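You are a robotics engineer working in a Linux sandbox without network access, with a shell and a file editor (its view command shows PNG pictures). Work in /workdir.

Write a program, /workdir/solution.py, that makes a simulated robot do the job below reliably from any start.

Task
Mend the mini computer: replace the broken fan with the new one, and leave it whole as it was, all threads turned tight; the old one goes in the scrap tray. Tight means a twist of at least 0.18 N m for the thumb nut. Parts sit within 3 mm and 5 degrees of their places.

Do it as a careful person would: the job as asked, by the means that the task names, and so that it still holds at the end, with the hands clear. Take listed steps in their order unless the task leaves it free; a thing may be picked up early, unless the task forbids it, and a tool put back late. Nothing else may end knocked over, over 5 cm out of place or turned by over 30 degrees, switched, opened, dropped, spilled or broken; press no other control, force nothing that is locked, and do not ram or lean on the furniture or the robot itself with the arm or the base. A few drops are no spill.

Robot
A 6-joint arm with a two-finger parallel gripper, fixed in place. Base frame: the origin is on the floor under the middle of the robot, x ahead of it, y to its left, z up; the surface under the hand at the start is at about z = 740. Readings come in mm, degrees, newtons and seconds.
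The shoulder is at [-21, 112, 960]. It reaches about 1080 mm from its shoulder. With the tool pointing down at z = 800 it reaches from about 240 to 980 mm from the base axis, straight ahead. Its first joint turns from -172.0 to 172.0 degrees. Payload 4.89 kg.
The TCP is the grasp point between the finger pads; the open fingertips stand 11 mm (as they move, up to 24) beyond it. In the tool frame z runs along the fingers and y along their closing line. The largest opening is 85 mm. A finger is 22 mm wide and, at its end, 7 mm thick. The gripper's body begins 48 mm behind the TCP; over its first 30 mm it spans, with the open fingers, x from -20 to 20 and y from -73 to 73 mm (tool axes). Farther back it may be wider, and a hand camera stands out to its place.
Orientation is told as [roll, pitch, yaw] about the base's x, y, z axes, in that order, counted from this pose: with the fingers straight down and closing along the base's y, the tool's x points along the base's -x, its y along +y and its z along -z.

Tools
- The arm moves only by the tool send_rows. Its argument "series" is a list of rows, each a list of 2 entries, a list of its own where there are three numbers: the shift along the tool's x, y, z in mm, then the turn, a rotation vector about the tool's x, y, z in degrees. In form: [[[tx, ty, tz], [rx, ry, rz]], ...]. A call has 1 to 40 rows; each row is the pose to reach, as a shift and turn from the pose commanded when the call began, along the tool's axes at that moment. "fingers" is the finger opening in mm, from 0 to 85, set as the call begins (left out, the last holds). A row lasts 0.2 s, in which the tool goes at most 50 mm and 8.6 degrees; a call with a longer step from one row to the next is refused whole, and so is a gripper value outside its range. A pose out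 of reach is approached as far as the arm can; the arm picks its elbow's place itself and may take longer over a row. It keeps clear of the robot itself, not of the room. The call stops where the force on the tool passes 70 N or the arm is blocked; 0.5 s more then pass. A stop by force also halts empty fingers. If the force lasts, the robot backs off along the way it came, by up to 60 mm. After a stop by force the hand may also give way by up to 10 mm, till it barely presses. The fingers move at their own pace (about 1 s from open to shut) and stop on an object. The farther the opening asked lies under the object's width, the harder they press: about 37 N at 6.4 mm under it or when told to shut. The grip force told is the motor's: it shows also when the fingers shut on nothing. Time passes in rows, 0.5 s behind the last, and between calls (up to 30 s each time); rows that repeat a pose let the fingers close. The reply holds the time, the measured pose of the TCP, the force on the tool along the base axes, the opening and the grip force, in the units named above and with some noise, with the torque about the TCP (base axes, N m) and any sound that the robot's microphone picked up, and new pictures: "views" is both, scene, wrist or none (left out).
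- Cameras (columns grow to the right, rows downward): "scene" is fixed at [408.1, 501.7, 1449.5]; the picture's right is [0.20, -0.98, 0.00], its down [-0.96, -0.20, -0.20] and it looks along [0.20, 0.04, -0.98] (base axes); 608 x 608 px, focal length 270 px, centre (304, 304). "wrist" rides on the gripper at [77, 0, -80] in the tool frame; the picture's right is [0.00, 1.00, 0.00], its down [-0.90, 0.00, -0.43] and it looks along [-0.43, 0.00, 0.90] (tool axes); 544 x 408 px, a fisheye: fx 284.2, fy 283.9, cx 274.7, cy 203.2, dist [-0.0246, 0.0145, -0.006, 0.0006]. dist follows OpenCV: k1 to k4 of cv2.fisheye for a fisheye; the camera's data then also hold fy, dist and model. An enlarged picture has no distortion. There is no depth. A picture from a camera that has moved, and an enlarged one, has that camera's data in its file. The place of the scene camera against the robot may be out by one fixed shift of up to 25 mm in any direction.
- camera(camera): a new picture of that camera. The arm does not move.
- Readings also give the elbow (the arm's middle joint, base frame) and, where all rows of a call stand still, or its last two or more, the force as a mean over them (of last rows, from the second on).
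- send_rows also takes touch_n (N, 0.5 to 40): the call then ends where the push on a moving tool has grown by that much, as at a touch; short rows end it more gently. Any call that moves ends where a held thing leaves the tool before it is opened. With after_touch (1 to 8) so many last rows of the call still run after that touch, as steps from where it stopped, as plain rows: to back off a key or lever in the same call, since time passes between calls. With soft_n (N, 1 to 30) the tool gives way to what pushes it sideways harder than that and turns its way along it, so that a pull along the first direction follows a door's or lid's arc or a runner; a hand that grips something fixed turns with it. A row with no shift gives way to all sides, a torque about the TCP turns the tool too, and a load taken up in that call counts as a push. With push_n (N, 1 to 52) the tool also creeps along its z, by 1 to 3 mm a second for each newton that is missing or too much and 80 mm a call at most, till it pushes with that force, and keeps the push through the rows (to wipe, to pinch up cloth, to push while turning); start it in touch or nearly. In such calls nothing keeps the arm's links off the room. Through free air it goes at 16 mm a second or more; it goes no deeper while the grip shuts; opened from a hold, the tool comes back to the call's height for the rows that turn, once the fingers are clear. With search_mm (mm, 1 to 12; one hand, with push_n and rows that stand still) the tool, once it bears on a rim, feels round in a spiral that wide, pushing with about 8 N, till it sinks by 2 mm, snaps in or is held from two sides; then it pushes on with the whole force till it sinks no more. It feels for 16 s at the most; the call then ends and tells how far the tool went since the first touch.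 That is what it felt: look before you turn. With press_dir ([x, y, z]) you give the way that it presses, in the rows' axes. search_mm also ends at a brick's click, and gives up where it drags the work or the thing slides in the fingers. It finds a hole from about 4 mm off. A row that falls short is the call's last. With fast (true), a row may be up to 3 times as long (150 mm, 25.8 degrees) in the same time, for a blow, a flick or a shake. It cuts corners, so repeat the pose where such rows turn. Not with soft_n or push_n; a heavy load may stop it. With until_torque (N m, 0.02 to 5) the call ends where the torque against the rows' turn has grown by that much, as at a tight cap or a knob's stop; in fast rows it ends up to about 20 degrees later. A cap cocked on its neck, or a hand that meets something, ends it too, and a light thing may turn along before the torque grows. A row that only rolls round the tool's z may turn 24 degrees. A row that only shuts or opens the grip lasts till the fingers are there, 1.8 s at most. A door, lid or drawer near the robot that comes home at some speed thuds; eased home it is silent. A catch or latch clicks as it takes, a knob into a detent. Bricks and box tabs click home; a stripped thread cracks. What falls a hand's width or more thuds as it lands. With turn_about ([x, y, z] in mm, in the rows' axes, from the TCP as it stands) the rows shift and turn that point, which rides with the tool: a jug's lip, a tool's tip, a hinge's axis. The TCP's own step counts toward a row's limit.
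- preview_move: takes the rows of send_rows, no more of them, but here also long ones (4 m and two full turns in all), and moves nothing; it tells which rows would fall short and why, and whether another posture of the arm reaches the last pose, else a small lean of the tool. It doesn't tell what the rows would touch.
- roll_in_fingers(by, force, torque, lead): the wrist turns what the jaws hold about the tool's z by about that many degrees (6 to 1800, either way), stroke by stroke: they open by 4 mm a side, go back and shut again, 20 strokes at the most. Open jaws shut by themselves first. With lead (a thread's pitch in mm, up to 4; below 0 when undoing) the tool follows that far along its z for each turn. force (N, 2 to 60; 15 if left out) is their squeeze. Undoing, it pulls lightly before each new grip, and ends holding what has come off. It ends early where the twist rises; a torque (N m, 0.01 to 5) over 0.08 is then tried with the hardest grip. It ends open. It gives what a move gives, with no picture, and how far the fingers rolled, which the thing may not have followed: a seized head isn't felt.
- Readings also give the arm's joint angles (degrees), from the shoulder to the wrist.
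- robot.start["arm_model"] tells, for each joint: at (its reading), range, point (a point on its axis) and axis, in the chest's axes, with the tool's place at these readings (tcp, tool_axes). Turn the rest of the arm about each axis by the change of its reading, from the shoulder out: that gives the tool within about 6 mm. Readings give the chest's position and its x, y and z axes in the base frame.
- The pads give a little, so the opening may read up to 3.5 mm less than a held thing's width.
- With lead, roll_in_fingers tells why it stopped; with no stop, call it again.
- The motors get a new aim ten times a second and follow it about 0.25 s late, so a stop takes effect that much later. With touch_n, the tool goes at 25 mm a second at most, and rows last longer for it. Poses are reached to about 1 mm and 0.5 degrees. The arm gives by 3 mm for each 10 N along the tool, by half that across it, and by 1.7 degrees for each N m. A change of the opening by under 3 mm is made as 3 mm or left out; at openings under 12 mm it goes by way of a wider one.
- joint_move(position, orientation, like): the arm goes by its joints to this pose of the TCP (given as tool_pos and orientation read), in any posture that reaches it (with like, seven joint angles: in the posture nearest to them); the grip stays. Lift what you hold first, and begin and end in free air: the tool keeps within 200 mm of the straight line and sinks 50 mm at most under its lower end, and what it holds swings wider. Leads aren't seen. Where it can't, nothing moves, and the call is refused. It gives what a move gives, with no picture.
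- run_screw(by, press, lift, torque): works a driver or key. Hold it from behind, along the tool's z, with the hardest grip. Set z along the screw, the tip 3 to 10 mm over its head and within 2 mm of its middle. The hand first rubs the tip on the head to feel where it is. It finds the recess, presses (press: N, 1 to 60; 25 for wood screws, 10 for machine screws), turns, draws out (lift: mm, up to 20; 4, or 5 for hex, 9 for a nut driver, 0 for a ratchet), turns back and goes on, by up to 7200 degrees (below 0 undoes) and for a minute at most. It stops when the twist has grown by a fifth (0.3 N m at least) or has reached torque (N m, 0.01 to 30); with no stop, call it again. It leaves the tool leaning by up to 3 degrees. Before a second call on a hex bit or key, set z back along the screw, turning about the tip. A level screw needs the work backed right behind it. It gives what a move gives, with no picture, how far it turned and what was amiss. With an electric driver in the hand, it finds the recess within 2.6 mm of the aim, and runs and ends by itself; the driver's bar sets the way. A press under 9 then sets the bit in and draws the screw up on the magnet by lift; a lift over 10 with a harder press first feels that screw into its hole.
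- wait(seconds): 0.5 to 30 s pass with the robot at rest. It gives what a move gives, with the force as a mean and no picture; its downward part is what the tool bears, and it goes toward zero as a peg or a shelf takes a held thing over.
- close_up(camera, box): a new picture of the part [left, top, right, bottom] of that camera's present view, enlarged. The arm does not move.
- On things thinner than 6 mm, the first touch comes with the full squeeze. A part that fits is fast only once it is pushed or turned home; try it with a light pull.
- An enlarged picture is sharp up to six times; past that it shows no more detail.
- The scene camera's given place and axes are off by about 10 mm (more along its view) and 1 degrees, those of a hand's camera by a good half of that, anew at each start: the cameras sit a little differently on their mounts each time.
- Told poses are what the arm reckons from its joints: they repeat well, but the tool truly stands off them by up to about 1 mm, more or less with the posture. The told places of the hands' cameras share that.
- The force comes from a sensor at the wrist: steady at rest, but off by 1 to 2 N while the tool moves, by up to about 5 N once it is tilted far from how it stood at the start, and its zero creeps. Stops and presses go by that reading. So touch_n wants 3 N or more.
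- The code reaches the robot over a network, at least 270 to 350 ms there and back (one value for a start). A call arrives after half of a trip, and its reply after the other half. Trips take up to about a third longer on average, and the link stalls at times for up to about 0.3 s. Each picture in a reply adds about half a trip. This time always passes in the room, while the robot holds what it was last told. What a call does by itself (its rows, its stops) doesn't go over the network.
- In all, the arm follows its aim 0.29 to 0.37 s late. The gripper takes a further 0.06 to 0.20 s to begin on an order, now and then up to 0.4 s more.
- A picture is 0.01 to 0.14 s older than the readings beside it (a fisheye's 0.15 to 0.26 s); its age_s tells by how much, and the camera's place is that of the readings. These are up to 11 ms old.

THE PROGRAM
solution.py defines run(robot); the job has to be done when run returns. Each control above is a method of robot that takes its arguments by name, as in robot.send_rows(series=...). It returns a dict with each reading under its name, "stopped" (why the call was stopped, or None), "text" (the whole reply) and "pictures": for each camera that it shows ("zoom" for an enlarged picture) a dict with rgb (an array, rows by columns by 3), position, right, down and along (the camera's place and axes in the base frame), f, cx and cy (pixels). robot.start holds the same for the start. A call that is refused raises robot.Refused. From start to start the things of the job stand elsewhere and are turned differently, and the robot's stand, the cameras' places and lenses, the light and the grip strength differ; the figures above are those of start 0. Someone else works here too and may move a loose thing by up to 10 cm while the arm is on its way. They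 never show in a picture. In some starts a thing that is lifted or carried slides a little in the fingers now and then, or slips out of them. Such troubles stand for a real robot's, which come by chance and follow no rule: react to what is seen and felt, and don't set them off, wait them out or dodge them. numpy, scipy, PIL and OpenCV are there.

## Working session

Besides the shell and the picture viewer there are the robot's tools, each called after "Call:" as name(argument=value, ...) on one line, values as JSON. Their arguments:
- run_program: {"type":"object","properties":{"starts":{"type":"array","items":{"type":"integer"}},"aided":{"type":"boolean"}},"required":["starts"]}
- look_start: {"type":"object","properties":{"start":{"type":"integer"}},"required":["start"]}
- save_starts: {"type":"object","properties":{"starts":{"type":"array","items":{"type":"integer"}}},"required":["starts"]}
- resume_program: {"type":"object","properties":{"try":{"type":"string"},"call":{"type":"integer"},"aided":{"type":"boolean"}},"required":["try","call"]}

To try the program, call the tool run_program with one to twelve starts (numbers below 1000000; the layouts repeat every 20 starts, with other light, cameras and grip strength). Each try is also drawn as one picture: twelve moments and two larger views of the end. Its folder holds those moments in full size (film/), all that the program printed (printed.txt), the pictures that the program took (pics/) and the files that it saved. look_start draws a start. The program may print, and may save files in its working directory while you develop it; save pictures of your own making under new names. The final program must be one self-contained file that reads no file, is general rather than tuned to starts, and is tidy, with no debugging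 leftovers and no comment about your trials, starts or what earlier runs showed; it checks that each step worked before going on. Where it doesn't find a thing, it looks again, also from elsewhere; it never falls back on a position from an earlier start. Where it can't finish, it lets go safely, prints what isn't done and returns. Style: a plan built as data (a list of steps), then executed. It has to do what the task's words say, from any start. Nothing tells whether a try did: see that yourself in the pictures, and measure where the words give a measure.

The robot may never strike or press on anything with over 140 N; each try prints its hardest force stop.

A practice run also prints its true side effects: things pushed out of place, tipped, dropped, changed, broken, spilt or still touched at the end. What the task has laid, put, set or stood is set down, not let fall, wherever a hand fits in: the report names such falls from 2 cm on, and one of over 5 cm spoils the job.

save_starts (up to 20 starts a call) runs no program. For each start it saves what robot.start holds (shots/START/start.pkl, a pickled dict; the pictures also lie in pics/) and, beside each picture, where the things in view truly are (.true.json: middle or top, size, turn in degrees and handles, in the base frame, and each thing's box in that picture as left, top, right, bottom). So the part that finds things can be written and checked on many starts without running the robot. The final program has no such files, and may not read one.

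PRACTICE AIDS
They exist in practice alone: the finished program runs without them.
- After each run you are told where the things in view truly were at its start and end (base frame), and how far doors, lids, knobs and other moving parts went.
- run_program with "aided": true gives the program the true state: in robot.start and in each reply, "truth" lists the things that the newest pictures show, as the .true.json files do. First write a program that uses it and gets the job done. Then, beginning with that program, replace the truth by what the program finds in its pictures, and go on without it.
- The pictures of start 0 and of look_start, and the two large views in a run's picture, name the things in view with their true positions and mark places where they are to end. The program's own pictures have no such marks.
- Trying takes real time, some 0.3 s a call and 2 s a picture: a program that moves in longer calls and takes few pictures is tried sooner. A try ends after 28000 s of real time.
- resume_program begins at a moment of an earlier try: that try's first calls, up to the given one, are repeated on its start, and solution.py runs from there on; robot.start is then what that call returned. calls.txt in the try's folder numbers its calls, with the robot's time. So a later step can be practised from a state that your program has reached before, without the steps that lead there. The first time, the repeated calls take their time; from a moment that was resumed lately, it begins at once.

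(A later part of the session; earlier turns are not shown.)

```bash
cd /workdir && sed -n 1,420p src/b_job.py
```

```text
# ------------------------------------------------------------------------------------------ mat

class Mat:
    """Where the mat round the computer has been seen bare."""
    STEP, HALF = 3.0, 115

    def __init__(self, centre):
        self.centre, self.grid = centre, plane_grid(centre, self.HALF, self.STEP)
        self.bare = np.zeros(self.grid.shape[:2], bool)
        self.hue = None

    def update(self, view, bodies):
        colours = np.log(view.sample(view.project(self.grid)) + 4)
        hues = colours - colours.mean(2, keepdims=True)
        seen = view.shows(self.grid.reshape(-1, 3), bodies).reshape(self.bare.shape)
        if self.hue is None:
            away = np.abs(apply(inv(self.centre), self.grid)).max(2)
            self.hue = np.median(hues[seen & (away > 100) & (away < 130)], 0)
        self.bare[seen] = norm(hues - self.hue, axis=2)[seen] < 0.15

    def covered(self, shape, place, margin):
        local = apply(inv(place), self.grid)[..., :2]
        return (np.abs(local) < np.abs(shape.corners[:, :2]).max(0) + margin).all(2)

    def spots(self, thing, taken, gap):
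        """Poses at which a thing would lie on bare mat with room for the fingers, nearest first."""
        free = self.bare.copy()
        for other, place in taken:
            free &= ~self.covered(other.shape, place, gap if other.shape is CASE else gap + 10)
        offsets = np.abs(np.arange(-40, 41) * self.STEP)
        x, y = offsets[:, None], offsets[None, :]
        length, width = np.abs(thing.shape.corners[:, :2]).max(0) + 5
        along = ((x < length) & (y < width)) | ((x < 15) & (y < thing.opening() / 2 + 12))
        found = []
        for yaw, footprint in ((0, along), (90, along.T)):
            fits = cv2.erode(free.astype(np.uint8), footprint.astype(np.uint8), borderValue=0)
            found += [(point, yaw) for point in self.grid[::2, ::2][fits[::2, ::2] > 0]]
        home = (self.centre @ thing.seat)[:3, 3]
        found.sort(key=lambda spot: norm(spot[0] - home))
        return (pose(*point, yaw=yaw_of(self.centre) + yaw) for point, yaw in found
                if point[0] < self.centre[0, 3] + 60)       # the leaflet stands behind the mat


# ------------------------------------------------------------------------------------------ job

LYING = (3, 3, 0.03, 0.02, 0.02, 5)     # doubts about the pose of a thing that lies flat,
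HELD = (3, 0.7, 3, 1.5, 5, 2)           # of one in the fingers,
FREE = (5, 5, 5, 2, 2, 3)               # and of one seen with a camera not yet calibrated


class Job:
    """The things of the job, and the steps that deal with them."""

    def __init__(self, robot):
        self.arm, self.bench, self.mat = Arm(robot), BENCH_Z, None
        self.case, self.tray = Thing("computer", CASE), Thing("scrap tray", TRAY)
        self.old_fan = Thing("broken fan", OLD_FAN, pose(z=18), 50, 5.5, 3.5)
        self.new_fan = Thing("new fan", NEW_FAN, pose(z=18), 50, 5.5, 3.5)
        self.duct = Thing("air duct", DUCT, pose(22.75, 0, 18), 59, 6, 15.5)
        self.caddy = Thing("drive caddy", CADDY, pose(z=36.4, yaw=90), 54, 5, 28)
        self.brace = Thing("brace", BRACE, pose(z=48.4, yaw=90), 18, 1.7, 16)
        self.nuts = [Thing(f"{name} thumb nut", NUT, pose(0, s * STUD_Y, 56.4), 25, 4, 8)
                     for s, name in zip(SIDES, ("right", "left"))]
        self.covers = [self.duct, self.caddy, self.brace]
        self.things = [self.case, self.tray, self.old_fan, self.new_fan, *self.covers, *self.nuts]
        for part in (self.old_fan, *self.covers, *self.nuts):
            part.seated = True
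        self.held, self.in_hand = None, None

    # -- what is where

    def put_case(self, place):
        self.case.pose = levelled(place, self.bench)
        for thing in self.things:
            if thing.seated:
                thing.pose = raised(self.case.pose @ thing.seat, PITCH * thing.turns)

    def standing(self, *besides):
        return [thing for thing in self.things
                if thing.pose is not None and thing is not self.held and thing not in besides]

    def bodies(self, *besides):
        """What may hide something from the camera."""
        bodies = [(thing.shape.solids, thing.pose, 0.7) for thing in self.standing(*besides)]
        if self.held and self.held not in besides:
            bodies.append((self.held.shape.solids, self.arm.hand() @ self.in_hand, 1.5))
        return bodies

    def clearance(self, hand, opening, *besides):
        """The room between the hand at that pose and the things that stand about."""
        solids = hand_solids(opening)
        tips = apply(hand, np.concatenate([solid.corners for solid in solids]))
        room = [30.0]
        for thing in self.standing(*besides):
            rim = apply(inv(hand) @ thing.pose, np.r_[thing.shape.points, thing.shape.corners])
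            room += [solid.distance(rim).min() for solid in solids]
            room += [solid.distance(apply(inv(thing.pose), tips)).min() for solid in thing.shape.solids]
        return min(room)

    def sight(self, view, thing, guess, radius, doubt=LYING, turn=15.0):
        """The pose of a thing that lies near the guess, or None."""
        step = max(0.8, 1.2 / view.scale(guess[:3, 3]), thing.shape.radius / 80)
        _, place = match(view, thing.shape, guess, radius, turn, step)[0]
        bodies = self.bodies(thing)
        place, agreement = refine(view, thing.shape, place, doubt, bodies)
        return place if agreement > 0.55 and has_tint(view, thing.shape, place, bodies) else None

    def spot(self, view, thing, shape, around, radius, doubt=LYING):
        """The pose of a thing that lies anywhere in the plane of a pose, or None."""
        step = max(1.2 / view.scale(around[:3, 3]), shape.radius / 35)
        bodies = self.bodies(thing)
        twins = [other.pose[:3, 3] for other in self.standing(thing) if other.shape is shape]
        best = 0.55, None
        for _, place in match(view, shape, around, radius, 180, step, 6):
            if thing is not self.case and place[0, 3] > self.case.pose[0, 3] + 150:
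                continue                    # the leaflet behind the mat shows the parts
            place, agreement = refine(view, shape, place, doubt, bodies, 2 * step)
            if (agreement > best[0] and has_tint(view, shape, place, bodies)
                    and all(norm(place[:3, 3] - twin) > 15 for twin in twins)):
                best = agreement, place
        return best[1]

    def overlook(self, x, y, height=260.0, yaw=0.0):
        """The whole view from above a place on the bench, and that place."""
        self.rise()
        self.arm.go(self.arm.within_reach(pose(x, y, self.bench + height, yaw=yaw) @ pose(x=-50)),
                    **({} if self.held else {"fingers": 85}))
        view = self.arm.look()
        if self.mat:
            self.mat.update(view, self.bodies())
        return view, pose(x, y, self.bench)

    def search(self, thing):
        """Look for a loose thing from above: where it was last, and then all round the computer."""
        x, y = self.case.pose[:2, 3]
        lookouts = [(x - 60, y + 170, 0), (x - 60, y - 120, 0), (x - 40, y + 250, 60), (x - 40, y - 150, -60),
                    (x - 220, y + 250, 0), (x - 220, y - 100, 0)]
        if thing.pose is not None:
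            lookouts.insert(0, (*thing.pose[:2, 3], 0))
        thing.pose, thing.seated = None, False
        for x, y, yaw in lookouts:
            view, around = self.overlook(x, y, 140 if self.held or thing.shape is NUT else 220, yaw)
            thing.pose = self.spot(view, thing, thing.shape, around, 200)
            if thing.pose is not None:
                return
        raise Trouble(f"the {thing.name} is not to be seen")

    def locate(self, thing):
        """Take a close look at a thing from where the hand is; tells whether it was there."""
        subject = self.case if thing.seated else thing
        view = self.arm.look(apply(subject.pose, subject.shape.corners), 14)
        place = self.sight(view, subject, subject.pose, 14)
        if place is None:
            return False
        if subject is self.case:
            self.put_case(place)
        if thing.seated:
            view = self.arm.look(apply(thing.pose, thing.shape.corners), 8)
            place = self.sight(view, thing, thing.pose, 3)
        if place is not None:
            thing.pose = place
        return place is not None

    def locate_case(self):
        """Find the case from where the hand is, or else from above."""
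        if not self.locate(self.case):
            view, around = self.overlook(*self.case.pose[:2, 3], 160)
            place = self.spot(view, self.case, CASE, around, 120)
            if place is not None:
                self.put_case(place)
            raise Trouble("the computer is not where it was")

    # -- carrying

    def rise(self):
        """Go straight up to the height for travel."""
        arm = self.arm
        for _ in range(4):
            left = self.bench + TRAVEL - arm.aim[2, 3]
            if left < 2:
                return
            if arm.creep(left, 5, slow=4 if self.held else 0):
                continue
            self.check_grip()
            arm.aim = arm.hand()
        raise Stuck("the hand is caught on something")

    def travel(self, place, **options):
        """Go to the height for travel, and there over that pose of the hand."""
        self.rise()
        self.arm.go(self.arm.within_reach(levelled(place, self.bench + TRAVEL)), **options)

    def check_grip(self):
        thing = self.held
        if thing and abs(self.arm.opening() - thing.width) > 3.5:
            thing.pose, self.held = levelled(self.arm.hand() @ self.in_hand, self.bench), None
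            raise Trouble(f"the {thing.name} has slipped out of the fingers")

    def check_hold(self):
        """See how the held thing sits in the fingers."""
        self.check_grip()
        thing, hand = self.held, self.arm.hand()
        view = self.arm.look(apply(hand @ self.in_hand, thing.shape.corners), 5)
        doubt, turn = ((*HELD[:5], 8), 15) if thing.shape is NUT else (HELD, 2)
        best = 0.55, None
        for sunk, pitch in itertools.product((0, -3, -6), (0, 6, -6, 14, -14)):
            _, place = match(view, thing.shape, hand @ self.in_hand @ pose(z=sunk, pitch=pitch), 8, turn, 0.8)[0]
            place, agreement = refine(view, thing.shape, place, doubt)
            if agreement > best[0]:
                best = agreement, place
            if agreement > 0.78:
                break
        if best[1] is None:
            raise Trouble(f"the {thing.name} sits askew in the fingers")
        self.in_hand = inv(hand) @ best[1]
        if math.radians(tilt_of(self.in_hand)) * thing.shape.radius < 0.4:
            square = hand @ levelled(self.in_hand, self.in_hand[2, 3])
            self.in_hand = inv(hand) @ refine(view, thing.shape, square, (1, 1, 1, 0.02, 0.02, 1), reach=1)[0]

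    def roomiest(self, hands, thing, wrist):
        """Of the poses that leave the fingers most room, the one with the last joint nearest that angle."""
        hands = [hand for hand in hands if abs(self.arm.wrist(hand)) < self.arm.wrist_range] or hands
        rooms = [min(self.clearance(hand, thing.opening(), thing), 2 if thing.seated else 4) for hand in hands]
        if max(rooms) < -1:
            raise Trouble(f"there is no room for the fingers round the {thing.name}")
        return min((hand for hand, room in zip(hands, rooms) if room > max(rooms) - 0.5),
                   key=lambda hand: abs(self.arm.wrist(hand) - wrist))

    def grasp_for(self, thing, wrist):
        """The hand's pose for gripping a thing."""
        height = thing.grip_height + finger_reach(thing.width)
        yaws = range(0, 360, min(180, thing.shape.symmetry))
        return self.roomiest([thing.pose @ pose(z=height, yaw=yaw) for yaw in yaws], thing, wrist)

    def take(self, thing, wrist=0.0):
        """Find a thing and close the fingers on it."""
        arm = self.arm
        if thing.pose is None:
            self.search(thing)
        self.travel(self.grasp_for(thing, wrist), fingers=thing.opening())
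        if not self.locate(thing):
            if thing.seated:
                self.locate_case()
            else:
                self.search(thing)
            raise Trouble(f"the {thing.name} was not where it had been")
        grasp = arm.within_reach(self.grasp_for(thing, wrist))
        above = min(30.0, arm.aim[2, 3] - grasp[2, 3] - 3)
        if abs(arm.way_to(grasp)[5]) > 20:
            self.travel(grasp)
        arm.settle(raised(grasp, above))
        arm.must(arm.creep(-above, 4, slow=3))
        arm.grip(thing.width - 10)
        if abs(arm.opening() - thing.width) > 2.5:
            arm.grip(thing.opening())
            raise Trouble(f"the fingers have not closed on the {thing.name}")
        self.held, self.in_hand = thing, inv(arm.hand()) @ thing.pose

    def work_loose(self, thing):
        """Lift a part by a few mm; if it holds, twist it to and fro, for a hard pull would lift the case."""
        arm = self.arm
        start, idle = arm.aim, min(arm.force(), 1.0)
        for twist in (0, 1.5, -1.5, 2, -2, 2.5, -2.5, 3, -3):
            arm.must(arm.follow([raised(start, 3) @ pose(yaw=twist)] * 2))
            if arm.force() > idle - 3.5:
                arm.must(arm.follow([raised(start, 4.5)] * 2))
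                if arm.force() > idle - 3.5:
                    return
        arm.follow([start] * 2)
        self.let_go()
        raise Trouble(f"the {thing.name} does not come loose")

    def pick_up(self, thing):
        if self.held is not thing:
            self.take(thing)
        if thing.seated:
            self.work_loose(thing)
            thing.seated = False
        self.rise()
        self.check_grip()

    def hand_for(self, place, wrist=None):
        """The hand's pose that brings the held thing to a pose, or to one that is as good."""
        hands = [place @ pose(yaw=yaw) @ inv(self.in_hand) for yaw in range(0, 360, self.held.shape.symmetry)]
        return self.roomiest(hands, self.held, self.arm.wrist(self.arm.aim) if wrist is None else wrist)

    def let_go(self):
        thing, self.held = self.held, None
        thing.pose = self.arm.hand() @ self.in_hand
        self.arm.grip(thing.opening())
        self.rise()

    def set_down(self, place):
        """Lower the held thing onto a free level place, and let go when it is borne."""
        arm, thing = self.arm, self.held
        self.check_hold()
        hand = arm.within_reach(self.hand_for(place))
        arm.go(raised(hand, 34))
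        self.check_grip()
        touched = not arm.creep(-38, 3, slow=9)
        self.check_grip()
        if not touched or arm.hand()[2, 3] > hand[2, 3] + 6:
            raise Trouble(f"the {thing.name} has not come down where it should")
        self.let_go()
        thing.pose = levelled(thing.pose, place[2, 3])

    def free_spot(self, thing):
        """A place on the mat for a thing that leaves room for those that are still to come off."""
        coming = [part for part in (self.caddy, self.brace, self.duct) if part.seated and part is not thing]
        for gap, others in ((10, coming), (3, coming), (3, [])):
            taken = [(other, other.pose) for other in self.standing(thing) if not other.seated]
            for part in (*others, thing):
                reach = pose(z=part.grip_height + finger_reach(part.width))
                place = next((place for place in self.mat.spots(part, taken, gap)
                              if self.clearance(place @ reach, part.opening(), part) > 6), None)
                if place is None:
                    break
                taken.append((part, place))
            else:
                return levelled(place, self.bench)
        raise Stuck(f"there is no room on the mat for the {thing.name}")

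    # -- the steps

    def find_computer(self):
        whole = assembled([*self.covers, *self.nuts])
        for x, y in ((650, 250), (650, 0), (600, 480), (650, -250), (450, 250), (450, -150)):
            view, around = self.overlook(x, y, 280)
            place = self.spot(view, self.case, whole, around, 200, FREE)
            if place is not None:
                return self.put_case(place)
        raise Trouble("the computer is not to be seen")

    def calibrate(self):
        """Find how the camera really sits on the hand, from views of the computer from all sides."""
        arm, whole = self.arm, assembled([*self.covers, *self.nuts])
        views = []
        for x, y, z, yaw in ((-30, 0, 200, 0), (30, 40, 130, -90), (-10, -50, 130, -10),
                             (30, -30, 130, 80), (0, 30, 150, 165)):
            arm.go(pose(x, y, z) @ pose(*self.case.pose[:3, 3], yaw=yaw), fingers=85)
            views.append(arm.look(apply(self.case.pose, whole.corners), 14))
        for radius in (16, 3):
            sightings = []
            for view in views:
                view.camera = view.hand @ arm.mount
                _, place = match(view, whole, self.case.pose, radius, 3, 2.0 if radius > 3 else 1.0)[0]
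                place, agreement = refine(view, whole, place, FREE, reach=radius / 5 + 2)
                if agreement > 0.55:
                    points = whole.points[view.shows(apply(place, whole.points), [(whole.solids, place, -0.25)])]
                    sightings.append((view, points, view.project(apply(place, points))))
            if len(sightings) < 4:
                self.find_computer()
                raise Trouble("the views of the computer are not clear")

            def residuals(values):
                mount = arm.mount @ pose(*values[:6])
                place = self.case.pose @ pose(*values[6:8], yaw=values[8])
                return np.concatenate([(view.project(apply(place, points), view.hand @ mount) - pixels).ravel()
                                       for view, points, pixels in sightings])

            values = solve(residuals, np.zeros(9), np.array([8, 8, 8, 2, 2, 2, 20, 20, 5.0]), 3.0)
            if np.median(np.abs(residuals(values))) > 2:
                raise Trouble("the views of the computer do not agree")
            arm.mount = arm.mount @ pose(*values[:6])
            self.put_case(self.case.pose @ pose(*values[6:8], yaw=values[8]))

    def feel_height(self):
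        """Touch the brace with shut fingers: the pictures cannot tell the camera's height on the hand."""
        arm, top = self.arm, self.brace.pose @ pose(z=BRACE.height)
        touch = pose(*top[:2, 3], top[2, 3] + finger_reach(4), yaw=yaw_of(self.case.pose))
        self.travel(touch, fingers=4)
        arm.go(raised(touch, 7))
        if arm.creep(-14, 3, slow=14):
            raise Trouble("the brace was not felt")
        arm.follow([raised(arm.aim, -1.2)] * 2)
        error = arm.hand()[2, 3] - finger_reach(arm.opening()) - top[2, 3]
        self.bench += error
        arm.mount = raised(arm.mount, error)
        self.put_case(self.case.pose)

    def survey(self):
        """Map the mat, and find the tray and the new fan."""
        self.mat = Mat(self.case.pose)
        x, y = self.case.pose[:2, 3]
        for side in (-130, 170):
            view, around = self.overlook(x + 10, y + side, 220)
            for thing in (self.tray, self.new_fan):
                if thing.pose is None:
                    thing.pose = self.spot(view, thing, thing.shape, around, 200)
        for thing in (self.tray, self.new_fan):
            if thing.pose is None:
                self.search(thing)

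    def on_thread(self, idle):
        """Whether the held nut hangs on its stud; if it does not, the hand stays a little higher."""
        arm, start = self.arm, self.arm.aim
        for height in np.arange(1, 5) * 0.95:
            arm.follow([raised(start, height)] * 2)
            if arm.force() < idle - 1.6:
                arm.follow([start])
                return True
        return False

    def undo(self, nut):
        """Turn a nut until it comes off its stud."""
        arm = self.arm
        if self.held is not nut:
            self.take(nut, 157)
        for _ in range(14):
            idle, stroke = arm.force(), arm.stroke(1)
            if stroke:
                arm.must(arm.spin(stroke, PITCH * stroke / 360, fingers=nut.width - 10))
                nut.turns += stroke / 360
                if nut.turns > 4.5 and not self.on_thread(idle):
                    return
            arm.must(arm.spin(arm.stroke(-1), fingers=nut.opening()))
        raise Stuck(f"the {nut.name} does not come off")
```

```bash
cd /workdir && sed -n 420,560p src/b_job.py; cat src/c_run.py; cat dev/log.py dev/r5.py dev/build.py dev/off.py dev/ed.py dev/lg.sh; ls runs | tail -40
```

```text
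    def lay_aside(self, thing):
        if thing.shape is NUT and thing.seated:
            self.undo(thing)
            thing.seated = False
        self.pick_up(thing)
        place = self.free_spot(thing)
        self.travel(self.hand_for(place))
        self.set_down(place)

    def scrap(self, fan):
        self.pick_up(fan)
        tray = self.tray
        if tray.pose is None:
            self.search(tray)
        hands = [tray.pose @ pose(yaw=yaw) for yaw in (90, -90)]
        self.travel(min(hands, key=lambda hand: abs(self.arm.wrist(hand))))
        if not self.locate(tray):
            self.search(tray)
            raise Trouble("the tray was not where it had been")
        self.set_down(tray.pose @ pose(z=4))

    def bring_over_seat(self, thing, wrist=None):
        """Hold a thing just over what will guide it into its seat; gives the hand's pose for that seat."""
        arm = self.arm
        self.travel(self.hand_for(self.case.pose @ thing.seat, wrist))
        self.locate_case()
        self.check_hold()
        hand = self.hand_for(self.case.pose @ thing.seat)
        if raised(hand, thing.lead_in + 12)[2, 3] < arm.aim[2, 3] - 10:
            arm.go(raised(hand, thing.lead_in + 12))
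            self.check_hold()
            hand = self.hand_for(self.case.pose @ thing.seat)
        arm.settle(raised(hand, thing.lead_in + 2))
        return hand

    def install(self, thing):
        arm = self.arm
        self.pick_up(thing)
        hand = self.bring_over_seat(thing)
        for force in (3, 5, 7):
            arm.creep(hand[2, 3] - 3 - arm.aim[2, 3], force, slow=40)
            self.check_grip()
            gap = arm.hand()[2, 3] - hand[2, 3]
            if gap < 1 or gap > thing.lead_in - 2:
                break
        if thing is self.duct and gap < 4:
            arm.creep(-10, 24, slow=10)
            gap = arm.hand()[2, 3] - hand[2, 3]
        if gap > 1:
            raise Trouble(f"the {thing.name} stopped {gap:.1f} mm over its seat")
        self.let_go()
        thing.seated = True
        self.put_case(self.case.pose)

    def start_thread(self, nut):
        """Set a nut on its stud, and turn it under a light push until it hangs there."""
        arm = self.arm
        self.pick_up(nut)
        self.bring_over_seat(nut, -157)
        idle = arm.force()
        met = not arm.creep(-7, 3)
        self.check_grip()
        if not met:
            raise Trouble(f"the {nut.name} has not met its stud")
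        stroke = arm.stroke(-1)
        arm.follow([raised(arm.aim, -1.5)])
        free = arm.spin(stroke, PITCH * stroke / 360, until_torque=2 * SNUG)
        arm.follow([raised(arm.aim, 1.5)])
        if not self.on_thread(idle):
            raise Trouble(f"the {nut.name} has not caught its thread")
        nut.seated, nut.turns = True, nut.lead_in / PITCH - 2
        if not free:
            self.undo(nut)
            nut.seated = False
            raise Trouble(f"the {nut.name} was cocked on its thread")

    def screw_on(self, nut):
        """Run a nut down its stud until it is snug."""
        arm = self.arm
        if not nut.seated:
            self.start_thread(nut)
        elif self.held is not nut:
            self.take(nut, -157)
        arm.grip(nut.opening())
        arm.go(pose(*(self.case.pose @ nut.seat)[:2, 3], arm.aim[2, 3], yaw=yaw_of(arm.aim)))
        for _ in range(12):
            if arm.stroke(1):
                arm.must(arm.spin(arm.stroke(1), fingers=nut.opening()))
            before, stroke = arm.reading["joint angles"][-1], arm.stroke(-1)
            free = arm.spin(stroke, PITCH * max(stroke / 360, -nut.turns), 24 if nut.turns > 1.2 else 12,
                            fingers=nut.width - 10, until_torque=SNUG)
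            nut.turns = max(0, nut.turns - (arm.reading["joint angles"][-1] - before) / 360)
            if not free and nut.turns < 1:
                nut.turns = 0
                self.let_go()
                return self.put_case(self.case.pose)
        raise Stuck(f"the {nut.name} does not run down its thread")

    def tighten(self, nut):
        """Turn a snug nut on in small steps; the pads may slide round it until they lie on its flats."""
        arm = self.arm
        self.rise()
        idle, twists, most = arm.twist(), [0, 0], 0
        self.take(nut, -60)
        arm.grip(0)
        while most < TIGHT and len(twists) < 50:
            arm.must(arm.follow([arm.aim @ pose(yaw=-2.5)] * 2))
            twists.append(arm.twist() - idle)
            most = max(most, np.mean(twists[-3:]))
        self.let_go()
        self.put_case(self.case.pose)
        if most < 0.8 * TIGHT:
            raise Trouble(f"the {nut.name} has taken only {most:.2f} N m")
        print(f"The {nut.name} is tightened to {most:.2f} N m.")

    def withdraw(self):
        self.rise()
        self.arm.go(pose(*self.case.pose[:2, 3] - (200, 0), self.bench + 250), fingers=85)

    def give_up(self):
        """Put down what is held, and take the hand away."""
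        if self.held and not self.held.seated:
            place = self.free_spot(self.held)
            self.travel(self.hand_for(place))
            self.set_down(place)
        if self.held:
            self.let_go()
        self.rise()


# ----------------------------------------------------------------------------------------- plan

def plan_for(job):
    """The steps in their order: what each is called, what does it, and to what."""
    return [
        ("find the computer", job.find_computer),
        ("calibrate the camera", job.calibrate),
        ("feel the height of the computer", job.feel_height),
        ("find the scrap tray and the new fan", job.survey),
        *[(f"take off the {part.name}", job.lay_aside, part) for part in (*job.nuts, *job.covers[::-1])],
        ("put the broken fan in the scrap tray", job.scrap, job.old_fan),
        *[(f"fit the {part.name}", job.install, part) for part in (job.new_fan, *job.covers)],
        *[(f"screw on the {nut.name}", job.screw_on, nut) for nut in job.nuts],
        *[(f"tighten the {nut.name}", job.tighten, nut) for nut in job.nuts],
        ("take the hand away", job.withdraw),
    ]


def attempt(robot, name, step, *things):
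    """Do a step, trying again after trouble; tells whether it is done."""
    for _ in range(ATTEMPTS):
        try:
            step(*things)
            return True
        except (Trouble, robot.Refused) as trouble:
            print(f"Trying to {name}: {trouble}.")
        except Stuck as trouble:
            print(f"Cannot {name}: {trouble}.")
            break
    return False


def run(robot):
    job = Job(robot)
    plan = plan_for(job)
    for number, step in enumerate(plan):
        if not attempt(robot, *step):
            attempt(robot, "let go", job.give_up)
            print("Not done:", "; ".join(name for name, *_ in plan[number:]) + ".")
            return
    print("The computer is mended.")
# ---- development logging
import pickle as _pk, base64 as _b64, zlib as _z, traceback as _tb
_LOG=open('log.txt','w'); _SEEN=set(); _N=[0]; _TRUTH=[None]; _STEP=[0]
def note(*a): print(*a,file=_LOG,flush=True)
def fmt(p): return None if p is None else np.round(numbers(p),2).tolist()
class Spy:
    def __init__(s,r): s.r=r; s.start=r.start; s.Refused=r.Refused
    def __getattr__(s,name):
        def call(**k):
            rep=getattr(s.r,name)(**k); _N[0]+=1
            if rep.get('truth'): _TRUTH[0]=rep['truth']
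            kk={a:(len(b) if a=='series' else b) for a,b in k.items()}
            if 'series' in k: kk['end']=np.round(np.ravel(k['series'][-1]),1).tolist()
            heard=[l for l in rep['text'].split('\n') if l.startswith('heard')]
            note(f"{_N[0]:4d} t{rep.get('clock')} {name} {kk} -> p{rep.get('tool_pos')} o{rep.get('orientation')} F{rep.get('mean force',rep.get('contact_force'))} T{rep.get('torque')} w{rep.get('grip_width')} g{rep.get('gripper_force')} j{rep.get('joint angles',[0])[-1]}",*heard,(rep['stopped'] or '')[:70])
            return rep
        return call
_look=Arm.look
def look(self,*a,**k):
    v=_look(self,*a,**k); lens={a:b for a,b in v.lens.items() if a!='rgb'}
    with open('views.pkl','ab') as f: _pk.dump(dict(n=_N[0],lens=lens,jpg=cv2.imencode('.jpg',v.lens['rgb'],[1,95])[1],camera=v.camera,hand=v.hand,opening=v.opening,truth=_TRUTH[0]),f)
    for t in _TRUTH[0] or []:
        if 'centre' in t:
            k=(t['name'],tuple(t['centre']),t['yaw'],t['tilt'])
            if k not in _SEEN: _SEEN.add(k); note('        true',*k)
    _TRUTH[0]=None
    return v
Arm.look=look
_refine=refine
def refine(view,shape,guess,*a,**k):
    p,ag=_refine(view,shape,guess,*a,**k)
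    name=next((n for n,v in globals().items() if v is shape),'whole')
    note('      refine',name,fmt(p),round(ag,2),'hand:',fmt(inv(view.hand)@p) if view.hand is not None else '')
    return p,ag
def save_state(job,tag):
    d=dict(bench=job.bench,mount=job.arm.mount,aim=job.arm.aim,lens={**job.arm.lens,'rgb':np.zeros((408,544,1),np.uint8)},model=job.arm.robot.start['arm_model'],
           things=[(t.pose,t.seated,t.turns) for t in job.things],held=job.things.index(job.held) if job.held else None,in_hand=job.in_hand,
           mat=job.mat and (job.mat.centre,job.mat.bare,job.mat.hue),n=_N[0],step=_STEP[0])
    open(f'state_{_N[0]}.pkl','wb').write(_z.compress(_pk.dumps(d)))
    note('=====',tag,'state',_N[0],'mount',fmt(job.arm.mount),'bench',round(job.bench,2),'case',fmt(job.case.pose))
def load_state(robot):
    d=_pk.loads(_z.decompress(_b64.b64decode(STATE))); _N[0]=d['n']; _STEP[0]=d.get('step',0)
    robot.start={**robot.start,'arm_model':d['model'],'pictures':{'wrist':d['lens']}}
    job=Job(robot); job.bench=d['bench']; job.arm.mount=d['mount']; job.arm.aim=d['aim']
    for t,(t.pose,t.seated,t.turns) in zip(job.things,d['things']): pass
    job.held=None if d['held'] is None else job.things[d['held']]; job.in_hand=d['in_hand']
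    if d['mat']: job.mat=Mat(d['mat'][0]); job.mat.bare,job.mat.hue=d['mat'][1:]
    return job
def do(job,steps):
    for f,*a in steps:
        for k in range(3):
            try: f(*a); break
            except Trouble as e:
                print('trouble',f.__name__,[x.name for x in a],e); note('TROUBLE',e)
        else: return False
        save_state(job,f.__name__+' '+' '.join(x.name for x in a)); print(f.__name__,[x.name for x in a],_N[0],job.arm.reading['clock'])
    return True
_follow=Arm.follow
def follow(self,path,**k):
    ok=_follow(self,path,**k)
    if ok: note('          err',np.round(numbers(self.hand())[:3]-self.aim[:3,3],2).tolist(),np.round(numbers(inv(self.aim)@self.hand())[3:],2).tolist())
    return ok
Arm.follow=follow
_attempt=attempt
def attempt(robot,name,step,*things):
    note('#####',name)
    def logged(*a):
        try: step(*a)
        except Exception as e:
            note('TROUBLE',repr(e)); print('  call',_N[0],end=' ')
            if not isinstance(e,(Trouble,Stuck,robot.Refused)): note(_tb.format_exc())
            raise
    ok=_attempt(robot,name,logged,*things)
    if ok:
        _STEP[0]+=1; save_state(step.__self__,name)
    return ok
_run=run
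def run(robot):
    if 'STATE' not in globals(): return _run(Spy(robot))
    robot=Spy(robot); job=load_state(robot)
    for step in plan_for(job)[_STEP[0]:globals().get('UNTIL')]:
        if not attempt(robot,*step): print('FAILED'); return
    print('done')
"""build.py [dev footer] : concatenates the sources into solution.py"""
import sys,glob,os
os.chdir('/workdir')
s=''.join(open(f).read() for f in sorted(glob.glob('src/[a-z]_*.py')))
for f in sys.argv[1:]:
    if f.endswith('.pkl'):
        import base64; s+='\nSTATE=%r\n'%base64.b64encode(open(f,'rb').read())
    else: s+='\n\n'+open(f).read()
open('solution.py','w').write(s); compile(s,'solution.py','exec'); print(len(s.splitlines()),'lines')
import sys,time,pickle,json,glob,os,zlib
src=''.join(open(f).read() for f in sorted(glob.glob('/workdir/src/[a-z]_*.py')))
exec(compile(src,'sol','exec'))
from view import mont
def fmt(p): return None if p is None else np.round(numbers(p),2).tolist()
def views(run):
    out={}
    with open(f'/workdir/runs/{run}/views.pkl','rb') as f:
        while True:
            try: d=pickle.load(f)
            except EOFError: return out
            v=View({**d['lens'],'rgb':cv2.imdecode(d['jpg'],1)},d['camera'],d['hand'],d['opening']); v.truth=d['truth']; out[d['n']]=v
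def state(run,n): return pickle.loads(zlib.decompress(open(f'/workdir/runs/{run}/state_{n}.pkl','rb').read()))
def draw(v,shape=None,place=None,bodies=(),im=None,col=(0,255,255)):
    if im is None: im=v.lens['rgb'][...,::-1].copy(); im=(255*(im/255.)**0.7).astype(np.uint8)
    if shape is None: return im
    P=apply(place,shape.points); s=v.shows(P,[*bodies,(shape.solids,place,-0.25)])
    for u,k in zip(v.project(P),s):
        if k: cv2.circle(im,(int(round(u[0])),int(round(u[1]))),1,col,-1)
    return im
class R: Refused=Exception
def job(s=0):
    r=R(); r.start=pickle.load(open(f'/workdir/shots/{s}/start.pkl','rb')); return Job(r)
class Ed:
    def __init__(s,f): s.f='/workdir/src/'+f; s.s=open(s.f).read()
    def __call__(s,a,b):
        assert s.s.count(a)==1,(s.s.count(a),a)
        s.s=s.s.replace(a,b); open(s.f,'w').write(s.s)
    def between(s,a,b,new):
        i=s.s.index(a); j=s.s.index(b,i) if b else len(s.s); s.s=s.s[:i]+new+s.s[j:]; open(s.f,'w').write(s.s)
#!/bin/bash
# lg.sh run from to
awk -v a=$2 -v b=$3 '/^ *[0-9]+ t/{n=$1} n>=a && n<=b' /workdir/runs/$1/log.txt | grep -v "^ *err" | sed "s/'series'/n/; s/'camera': 'wrist', //; s/ -> pNone.*//; s/send_rows//" | cut -c1-${4:-215}
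002_start0
003_start0
004_start0
005_start0
006_start0
007_start0
008_start0
009_start0
010_start0
011_start0
012_start0
013_start0
014_start0
015_start0
016_start0
017_start0
018_start0
019_start1
019_start2
019_start3
019_start4
020_start10
020_start11
020_start12
020_start13
020_start14
020_start15
020_start16
020_start5
020_start6
020_start7
020_start8
020_start9
```

```bash
cd /workdir && ls runs/020_start6 runs/020_start6/film; cat runs/020_start6/printed.txt; ls runs/020_start6/pics | head -80 | tr '\n' ' '; cat shots/0/pics/*scene*.true.json | head -60
```

```text
runs/020_start6:
calls.txt
film
film.png
log.txt
pics
printed.txt
solution.py
state_118.pkl
state_131.pkl
state_16.pkl
state_2.pkl
state_21.pkl
state_26.pkl
state_64.pkl
state_99.pkl
views.pkl

runs/020_start6/film:
00_0s.png
01_18s.png
02_39s.png
03_59s.png
04_82s.png
05_105s.png
06_121s.png
07_147s.png
08_179s.png
09_219s.png
10_260s.png
11_297s.png
  call 131 Trying to take off the drive caddy: the arm was stopped: stopped in row 4: the held thing left the tool; the commanded pose is now the measured one.
  call 131 Trying to take off the drive caddy: the drive caddy has slipped out of the fingers.
  call 131 Trying to take off the drive caddy: there is no room for the fingers round the drive caddy.
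  call 131 Trying to take off the drive caddy: there is no room for the fingers round the drive caddy.
  call 131 Trying to take off the drive caddy: there is no room for the fingers round the drive caddy.
  call 131 Trying to take off the drive caddy: there is no room for the fingers round the drive caddy.
Not done: take off the drive caddy; take off the air duct; put the broken fan in the scrap tray; fit the new fan; fit the air duct; fit the drive caddy; fit the brace; screw on the right thumb nut; screw on the left thumb nut; tighten the right thumb nut; tighten the left thumb nut; take the hand away.
000_scene.json 000_scene.png 000_wrist.json 000_wrist.png 002_wrist.json 002_wrist.png 005_zoom.json 005_zoom.png 008_zoom.json 008_zoom.png 012_zoom.json 012_zoom.png 016_zoom.json 016_zoom.png 019_zoom.json 019_zoom.png 030_wrist.json 030_wrist.png 033_wrist.json 033_wrist.png 037_zoom.json 037_zoom.png 038_zoom.json 038_zoom.png 079_zoom.json 079_zoom.png 087_zoom.json 087_zoom.png 088_zoom.json 088_zoom.png 121_zoom.json 121_zoom.png 130_zoom.json 130_zoom.png 131_zoom.json 131_zoom.png 143_zoom.json 143_zoom.png 151_zoom.json 151_zoom.png 152_zoom.json 152_zoom.png {"time_s": 0.0, "things": [{"name": "new fan", "centre": [576.0, 429.0, 747.0], "size": [50.0, 50.0, 15.0], "yaw": 66.0, "tilt": 0, "foot_top_z": [740.0, 755.0], "box": [330, 297, 356, 323]}, {"name": "drive caddy", "centre": [638.0, 250.0, 783.0], "size": [160.0, 56.0, 12.0], "yaw": -90.0, "tilt": 0, "foot_top_z": [777.0, 788.0], "box": [383, 282, 446, 314]}, {"name": "red brace", "centre": [638.0, 250.0, 792.0], "size": [160.0, 18.0, 8.0], "yaw": -90.0, "tilt": 0, "foot_top_z": [788.0, 796.0], "box": [385, 288, 448, 306]}, {"name": "blue air duct", "centre": [661.0, 250.0, 767.0], "size": [59.0, 104.0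, 18.0], "yaw": -90.0, "tilt": 0, "foot_top_z": [758.0, 776.0], "box": [400, 270, 428, 312]}, {"name": "thumb nut", "centre": [638.0, 318.0, 803.0], "size": [26.0, 26.0, 14.0], "yaw": -90.0, "tilt": 0, "foot_top_z": [796.0, 810.0], "box": [387, 285, 398, 296]}, {"name": "thumb nut", "centre": [638.0, 182.0, 803.0], "size": [26.0, 26.0, 14.0], "yaw": -90.0, "tilt": 0, "foot_top_z": [796.0, 810.0], "box": [440, 295, 452, 306]}, {"name": "scrap tray", "top": [708.0, 480.0, 744.0], "size": [114.0, 94.0], "yaw": -90.0}, {"name": "open computer case", "centre": [638.0, 250.0, 772.0], "size": [180.0, 180.0, 64.0], "yaw": -90.0, "tilt": 0, "foot_top_z": [740.0, 804.0], "box": [373, 262, 449, 339]}, {"name": "scrap tray", "centre": [708.0, 480.0, 755.0], "size": [120.0, 100.0, 30.0], "yaw": -90.0, "tilt": 0, "foot_top_z": [740.0, 770.0], "box": [309, 240, 357, 282]}]}
```

View /workdir/start0/pics/000_scene.png

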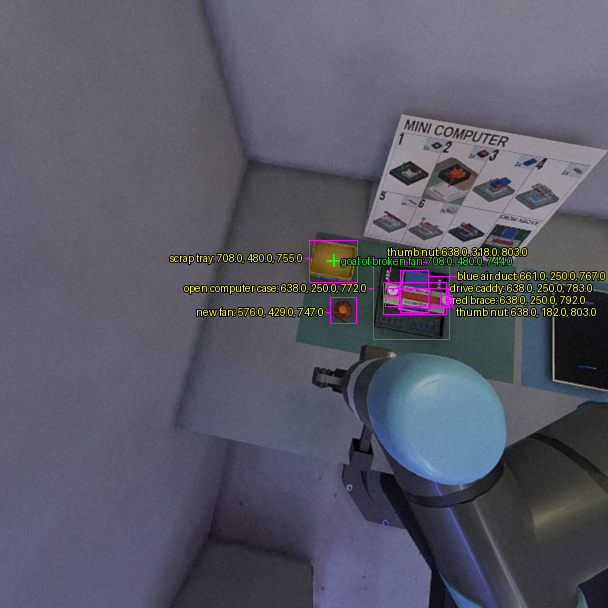

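```bash
cd /workdir && dev/lg.sh 020_start6 119 133 260; echo; dev/lg.sh 020_start5 100 118 260; echo; dev/lg.sh 020_start8 98 112 260
```

```text
 119 t277.6  {n: 4, 'fingers': 64, 'end': [0.0, 0.0, 0.0, -0.0, -0.0, 53.5]} -> p[733.0, 435.1, 856.2] o[-0.6, 0.7, 126.1] F[0.4, -0.6, 0.2] T[0.1, 0.07, -0.02] w64.0 g0.1 j-102.6 
 120 t280.0  {n: 8, 'fingers': 64, 'end': [82.2, 116.3, -0.5, -0.7, -0.2, 36.5]} -> p[688.0, 300.4, 856.4] o[-0.3, 0.0, 89.9] F[0.2, 0.1, 0.1] T[0.0, 0.06, -0.01] w64.0 g0.1 j-75.4 
 121 tNone close_up {'box': [114, 49, 451, 337]}
        true red brace (733.0, 435.0, 744.0) 0.0 0
      refine CASE [688.28, 300.31, 740.24, 0.0, -0.0, -0.15] 0.94 hand: [-0.09, 0.33, -116.16, 0.0, 0.3, -90.05]
 122 tNone close_up {'box': [214, 55, 355, 318]}
      refine CADDY [688.3, 300.27, 776.63, -0.0, -0.0, 89.87] 0.86 hand: [-0.13, 0.12, -79.77, 0.3, -0.0, -0.03]
 123 t282.7  {n: 4, 'end': [-0.2, -0.3, 22.3, 0.0, -0.0, -0.0]} -> p[688.1, 300.5, 834.1] o[-0.3, 0.0, 90.0] F[0.4, 0.0, 0.6] T[0.03, 0.05, -0.01] w64.0 g0.1 j-75.5 
 124 t284.0  {n: 2, 'end': [0.2, -0.1, 1.3, -0.2, -0.0, 0.1]} -> p[689.1, 300.2, 832.1] o[0.2, -0.3, 90.0] F[0.2, -0.1, 0.2] T[0.02, 0.05, 0.0] w64.0 g0.1 j-75.7 
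 125 t285.3  {n: 2, 'end': [-0.1, 0.6, 0.7, 0.1, 0.2, 0.1]} -> p[687.9, 300.7, 832.3] o[-0.1, 0.4, 89.5] F[0.1, -0.2, 0.1] T[0.05, 0.03, 0.0] w64.0 g0.0 j-74.8 
 126 t288.0  {n: 9, 'touch_n': 4, 'end': [-0.1, -0.0, 30.0, 0.0, 0.0, 0.0]} -> p[687.7, 300.2, 802.3] o[0.0, 0.4, 89.5] F[0.2, 0.2, 0.1] T[-0.03, 0.03, 0.0] w64.0 g0.0 j-74.8 
 127 t289.5  {n: 1, 'fingers': 44.0, 'end': [0.0, -0.0, 0.0, 0.0, 0.0, 0.0]} -> p[687.6, 300.2, 802.4] o[0.0, 0.4, 89.5] F[0.22, 0.02, 0.42] T[-0.05, 0.02, 0.0] w54.0 g36.9 j-74.8 
 128 t290.7  {n: 2, 'end': [0.0, 0.0, -3.0, 0.0, 0.0, 0.0]} -> p[687.6, 300.5, 804.6] o[0.0, 0.4, 89.5] F[0.4, 0.0, -1.2] T[0.02, 0.05, 0.01] w54.0 g36.9 j-74.9 
 129 t292.0  {n: 2, 'end': [0.0, 0.0, -1.5, 0.0, 0.0, 0.0]} -> p[687.8, 300.4, 806.3] o[0.0, 0.4, 89.5] F[0.1, 0.1, -1.5] T[0.0, 0.04, 0.02] w54.0 g36.8 j-74.8 
 130 t295.7  {n: 14, 'touch_n': 5, 'end': [0.2, 0.1, -49.8, 0.0, 0.0, 0.0]} -> p[687.6, 300.7, 856.2] o[0.0, 0.4, 89.5] F[0.5, -0.1, -1.8] T[0.03, 0.07, -0.03] w54.0 g36.8 j-74.8 
 131 t297.2  {n: 9, 'end': [201.5, 98.8, 0.8, 0.1, -0.2, 0.1]} -> p[647.6, 218.7, 856.6] o[-0.2, 0.1, 89.5] F[-0.1, -0.3, 0.3] T[0.08, 0.0, -0.02] w43.9 g0.2 j-81.4 stopped in row 4: the held thing left the tool; the commanded pose is 
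TROUBLE Trouble('the arm was stopped: stopped in row 4: the held thing left the tool; the commanded pose is now the measured one')
TROUBLE Trouble('the drive caddy has slipped out of the fingers')
TROUBLE Trouble('there is no room for the fingers round the drive caddy')
TROUBLE Trouble('there is no room for the fingers round the drive caddy')
TROUBLE Trouble('there is no room for the fingers round the drive caddy')
TROUBLE Trouble('there is no room for the fingers round the drive caddy')
##### let go
===== let go state 131 mount [-75.71, -4.28, 71.07, 154.59, 0.37, 89.74] bench 740.22 case [688.28, 300.31, 740.22, 0.0, 0.0, -0.15]

 100 tNone close_up {'box': [233, 232, 315, 305]}
        true thumb nut (752.0, 416.0, 835.0) -135.0 0
      refine NUT [751.99, 415.58, 827.84, -0.13, -0.25, -119.99] 0.97 hand: [-1.27, 0.11, -27.46, -0.01, -0.06, 150.11]
      refine NUT [752.0, 415.63, 827.79, -0.12, -0.19, -120.03] 0.97 hand: [-1.23, 0.1, -27.51, 0.0, -0.0, 150.07]
 101 t249.7  {n: 5, 'end': [-1.4, -0.0, 54.5, 0.0, -0.0, -0.1]} -> p[752.6, 417.7, 800.9] o[0.2, 0.1, 89.9] F[-0.5, 0.4, 0.0] T[-0.04, -0.07, 0.0] w26.0 g40.2 j-68.4 
 102 t253.0  {n: 13, 'touch_n': 3, 'end': [0.0, 0.0, 38.0, 0.0, -0.0, 0.0]} -> p[752.7, 417.9, 768.1] o[0.2, 0.1, 89.9] F[-0.4, -0.1, 0.2] T[0.02, -0.07, 0.0] w26.0 g40.6 j-68.4 stopped in row 12: the force on the tool changed by as much as was ask
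 103 t254.5  {n: 1, 'fingers': 35.0, 'end': [0.0, 0.0, 0.0, 0.0, -0.0, 0.0]} -> p[752.7, 417.9, 768.0] o[0.2, 0.1, 89.9] F[-0.49, 0.0, -0.03] T[0.0, -0.08, -0.01] w34.8 g0.0 j-68.4 
 104 t259.0  {n: 18, 'touch_n': 5, 'end': [-0.0, -0.0, -87.8, 0.0, -0.0, 0.0]} -> p[752.3, 417.9, 855.5] o[0.2, 0.1, 89.9] F[-0.4, 0.3, -1.0] T[-0.05, -0.06, -0.02] w34.8 g0.0 j-68.3 
===== take off the left thumb nut state 104 mount [-83.63, -0.16, 82.46, 154.1, -0.58, 89.62] bench 739.89 case [737.34, 299.93, 739.89, 0.0, 0.0, 0.08]
##### take off the brace
 105 t261.2  {n: 6, 'fingers': 28, 'end': [118.7, 15.2, -0.0, -0.0, 0.0, -0.1]} -> p[736.7, 299.1, 855.9] o[0.2, 0.1, 89.9] F[0.0, 1.2, -0.6] T[-0.16, 0.01, -0.02] w27.6 g0.0 j-76.5 
 106 tNone close_up {'box': [110, 51, 429, 330]}
        true thumb nut (753.0, 417.0, 747.0) -135.0 0
      refine CASE [737.5, 300.06, 739.92, 0.0, 0.0, -0.06] 0.94 hand: [1.16, -1.2, -115.98, 0.1, -0.2, -89.96]
 107 tNone close_up {'box': [234, 68, 304, 325]}
      refine BRACE [737.55, 299.71, 788.3, 0.0, -0.0, 89.94] 0.92 hand: [0.73, -1.09, -67.6, -0.2, -0.1, 0.04]
 108 t263.8  {n: 4, 'end': [0.2, -0.2, 9.5, -0.0, -0.0, 0.1]} -> p[737.2, 299.0, 846.5] o[0.2, 0.1, 89.9] F[-0.3, 0.2, -0.4] T[-0.02, -0.04, 0.0] w27.6 g0.1 j-76.5 
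 109 t265.1  {n: 2, 'end': [-0.5, -0.2, 1.3, 0.1, -0.1, -0.0]} -> p[737.8, 300.0, 845.3] o[0.2, 0.1, 89.9] F[-0.6, -0.2, -0.2] T[0.04, -0.07, -0.01] w27.6 g0.0 j-76.4 
 110 t266.5  {n: 2, 'end': [0.2, 0.2, 1.3, 0.1, -0.1, -0.0]} -> p[737.3, 298.9, 844.1] o[-0.4, -0.3, 89.9] F[-0.4, 0.2, 0.1] T[-0.03, -0.04, 0.01] w27.6 g0.0 j-76.6 
 111 t269.2  {n: 9, 'touch_n': 4, 'end': [0.1, 0.1, 30.0, -0.0, 0.0, 0.0]} -> p[737.2, 299.2, 813.8] o[-0.4, -0.3, 89.9] F[-0.3, -0.1, -0.3] T[0.03, -0.05, 0.0] w27.6 g0.1 j-76.6 
 112 t270.8  {n: 1, 'fingers': 8.0, 'end': [0.0, 0.0, 0.0, -0.0, 0.0, 0.0]} -> p[737.2, 299.2, 813.9] o[-0.4, -0.3, 89.9] F[-0.44, 0.18, -0.05] T[-0.03, -0.05, 0.0] w17.9 g38.0 j-76.6 
 113 t272.1  {n: 2, 'end': [-0.0, -0.0, -3.0, -0.0, 0.0, 0.0]} -> p[737.3, 299.0, 816.6] o[-0.4, -0.3, 89.9] F[-0.6, 0.3, -1.0] T[-0.05, -0.07, -0.01] w17.9 g37.6 j-76.6 
 114 t273.4  {n: 2, 'end': [-0.0, -0.0, -1.5, -0.0, 0.0, 0.0]} -> p[737.3, 298.8, 817.9] o[-0.4, -0.3, 89.9] F[-0.5, 0.5, -1.2] T[-0.07, -0.05, -0.01] w17.9 g38.4 j-76.6 
 115 t276.5  {n: 11, 'touch_n': 5, 'end': [-0.1, -0.2, -37.6, -0.0, 0.0, 0.0]} -> p[737.1, 299.0, 855.7] o[-0.4, -0.3, 89.9] F[-0.4, 0.3, -0.6] T[-0.04, -0.04, -0.02] w17.2 g0.8 j-76.6 
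 116 t277.4  {n: 8, 'end': [111.1, 129.4, -0.9, -0.3, 0.1, 0.0]} -> p[735.7, 297.4, 856.4] o[-0.5, -0.3, 89.9] F[-0.7, 0.5, -0.2] T[-0.07, -0.08, -0.01] w7.5 g0.2 j-76.7 stopped in row 1: the held thing left the tool; the commanded pose is 
TROUBLE Trouble('the arm was stopped: stopped in row 1: the held thing left the tool; the commanded pose is now the measured one')
TROUBLE Trouble('the brace has slipped out of the fingers')
TROUBLE Trouble('there is no room for the fingers round the brace')
TROUBLE Trouble('there is no room for the fingers round the brace')
TROUBLE Trouble('there is no room for the fingers round the brace')
TROUBLE Trouble('there is no room for the fingers round the brace')
##### let go
===== let go state 116 mount [-83.63, -0.16, 82.46, 154.1, -0.58, 89.62] bench 739.89 case [737.5, 300.06, 739.89, 0.0, 0.0, -0.06]

  98 t248.8  {n: 18, 'touch_n': 5, 'end': [0.0, -0.0, -88.7, -0.0, -0.0, 0.0]} -> p[635.7, 317.0, 856.6] o[0.0, 0.0, 118.5] F[0.6, 0.7, -0.9] T[-0.11, 0.09, -0.02] w34.8 g0.0 j-101.4 
===== take off the left thumb nut state 98 mount [-70.61, 3.5, 78.1, 154.66, -0.28, 89.37] bench 740.28 case [638.17, 199.95, 740.28, 0.0, 0.0, -0.16]
##### take off the brace
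  99 t251.2  {n: 7, 'fingers': 28, 'end': [104.0, 53.0, 0.0, -0.0, -0.0, 28.3]} -> p[638.1, 200.2, 856.8] o[0.1, 0.0, 89.8] F[0.9, 0.8, -0.2] T[-0.12, 0.14, 0.0] w28.1 g0.1 j-83.3 
 100 tNone close_up {'box': [105, 49, 430, 325]}
        true thumb nut (635.0, 318.0, 747.0) -105.0 0
      refine CASE [638.44, 200.14, 740.28, 0.0, 0.0, -0.11] 0.96 hand: [-0.06, -0.54, -116.52, 0.0, -0.1, -89.91]
 101 tNone close_up {'box': [228, 49, 300, 319]}
      refine BRACE [638.45, 199.89, 788.68, 0.0, -0.0, 89.89] 0.96 hand: [-0.31, -0.47, -68.12, -0.1, -0.0, 0.09]
 102 t254.1  {n: 4, 'end': [0.1, -0.3, 9.5, -0.0, -0.0, -0.0]} -> p[638.1, 200.5, 847.0] o[0.1, 0.1, 89.8] F[1.1, -0.2, -0.6] T[0.03, 0.15, 0.01] w28.1 g0.0 j-83.3 
 103 t255.4  {n: 2, 'end': [0.4, -0.2, 1.4, 0.1, -0.1, -0.1]} -> p[639.1, 200.2, 845.8] o[0.1, 0.1, 89.8] F[0.4, -0.2, -0.1] T[0.02, 0.05, 0.02] w28.1 g0.0 j-83.4 
 104 t256.8  {n: 2, 'end': [0.2, 0.5, 1.4, 0.1, -0.1, -0.1]} -> p[637.9, 199.5, 843.9] o[0.1, 0.1, 89.8] F[0.5, 0.3, -0.8] T[-0.05, 0.06, 0.01] w28.1 g0.2 j-83.4 
 105 t259.6  {n: 9, 'touch_n': 4, 'end': [0.1, 0.1, 30.0, -0.0, -0.0, -0.0]} -> p[638.1, 199.4, 814.1] o[0.1, 0.1, 89.8] F[0.8, 0.0, -0.4] T[0.0, 0.12, 0.0] w28.1 g0.1 j-83.4 
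 106 t261.2  {n: 1, 'fingers': 8.0, 'end': [0.0, 0.0, 0.0, -0.0, -0.0, -0.0]} -> p[638.1, 199.3, 814.2] o[0.0, -0.4, 89.8] F[0.53, 0.13, -0.1] T[-0.04, 0.11, 0.02] w18.0 g31.6 j-83.6 
 107 t262.6  {n: 2, 'end': [-0.0, -0.0, -3.0, -0.0, -0.0, -0.0]} -> p[638.0, 199.5, 816.9] o[0.0, -0.4, 89.8] F[0.7, 0.3, -0.9] T[-0.04, 0.1, 0.01] w18.0 g31.6 j-83.6 
 108 t264.0  {n: 2, 'end': [-0.0, -0.0, -1.5, -0.0, -0.0, -0.0]} -> p[638.1, 199.5, 818.8] o[0.0, -0.4, 89.8] F[0.7, 0.0, -0.8] T[0.0, 0.09, -0.01] w18.0 g30.7 j-83.6 
 109 t267.3  {n: 11, 'touch_n': 5, 'end': [-0.1, -0.1, -37.7, -0.0, -0.0, -0.0]} -> p[638.1, 199.6, 856.4] o[0.0, -0.4, 89.8] F[1.7, 0.8, -1.5] T[-0.11, 0.24, -0.01] w18.0 g31.7 j-83.6 
 110 t269.5  {n: 7, 'end': [-3.6, 135.2, -0.3, -0.1, 0.1, 0.3]} -> p[502.8, 202.8, 856.5] o[-0.1, 0.0, 89.8] F[1.8, 0.8, -0.6] T[-0.1, 0.25, 0.0] w7.7 g0.1 j-81.2 heard: thud stopped in row 7: the held thing left the tool; the commanded pose is 
TROUBLE Trouble('the arm was stopped: stopped in row 7: the held thing left the tool; the commanded pose is now the measured one')
TROUBLE Trouble('the brace has slipped out of the fingers')
 111 t271.3  {n: 4, 'fingers': 28, 'end': [-0.3, -0.4, 0.0, -0.1, 0.1, 0.1]} -> p[502.8, 202.9, 856.6] o[0.0, 0.0, 89.8] F[1.7, 0.4, -0.7] T[-0.04, 0.25, 0.0] w27.6 g0.1 j-81.2 
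 112 tNone close_up {'box': [230, 49, 302, 283]}
        true red brace (528.0, 202.0, 744.0) -84.0 0
      refine BRACE [518.19, 200.11, 740.28, -0.0, 0.0, 104.49] 0.11 hand: [-2.74, -15.4, -116.32, -0.0, 0.0, 14.69]
```

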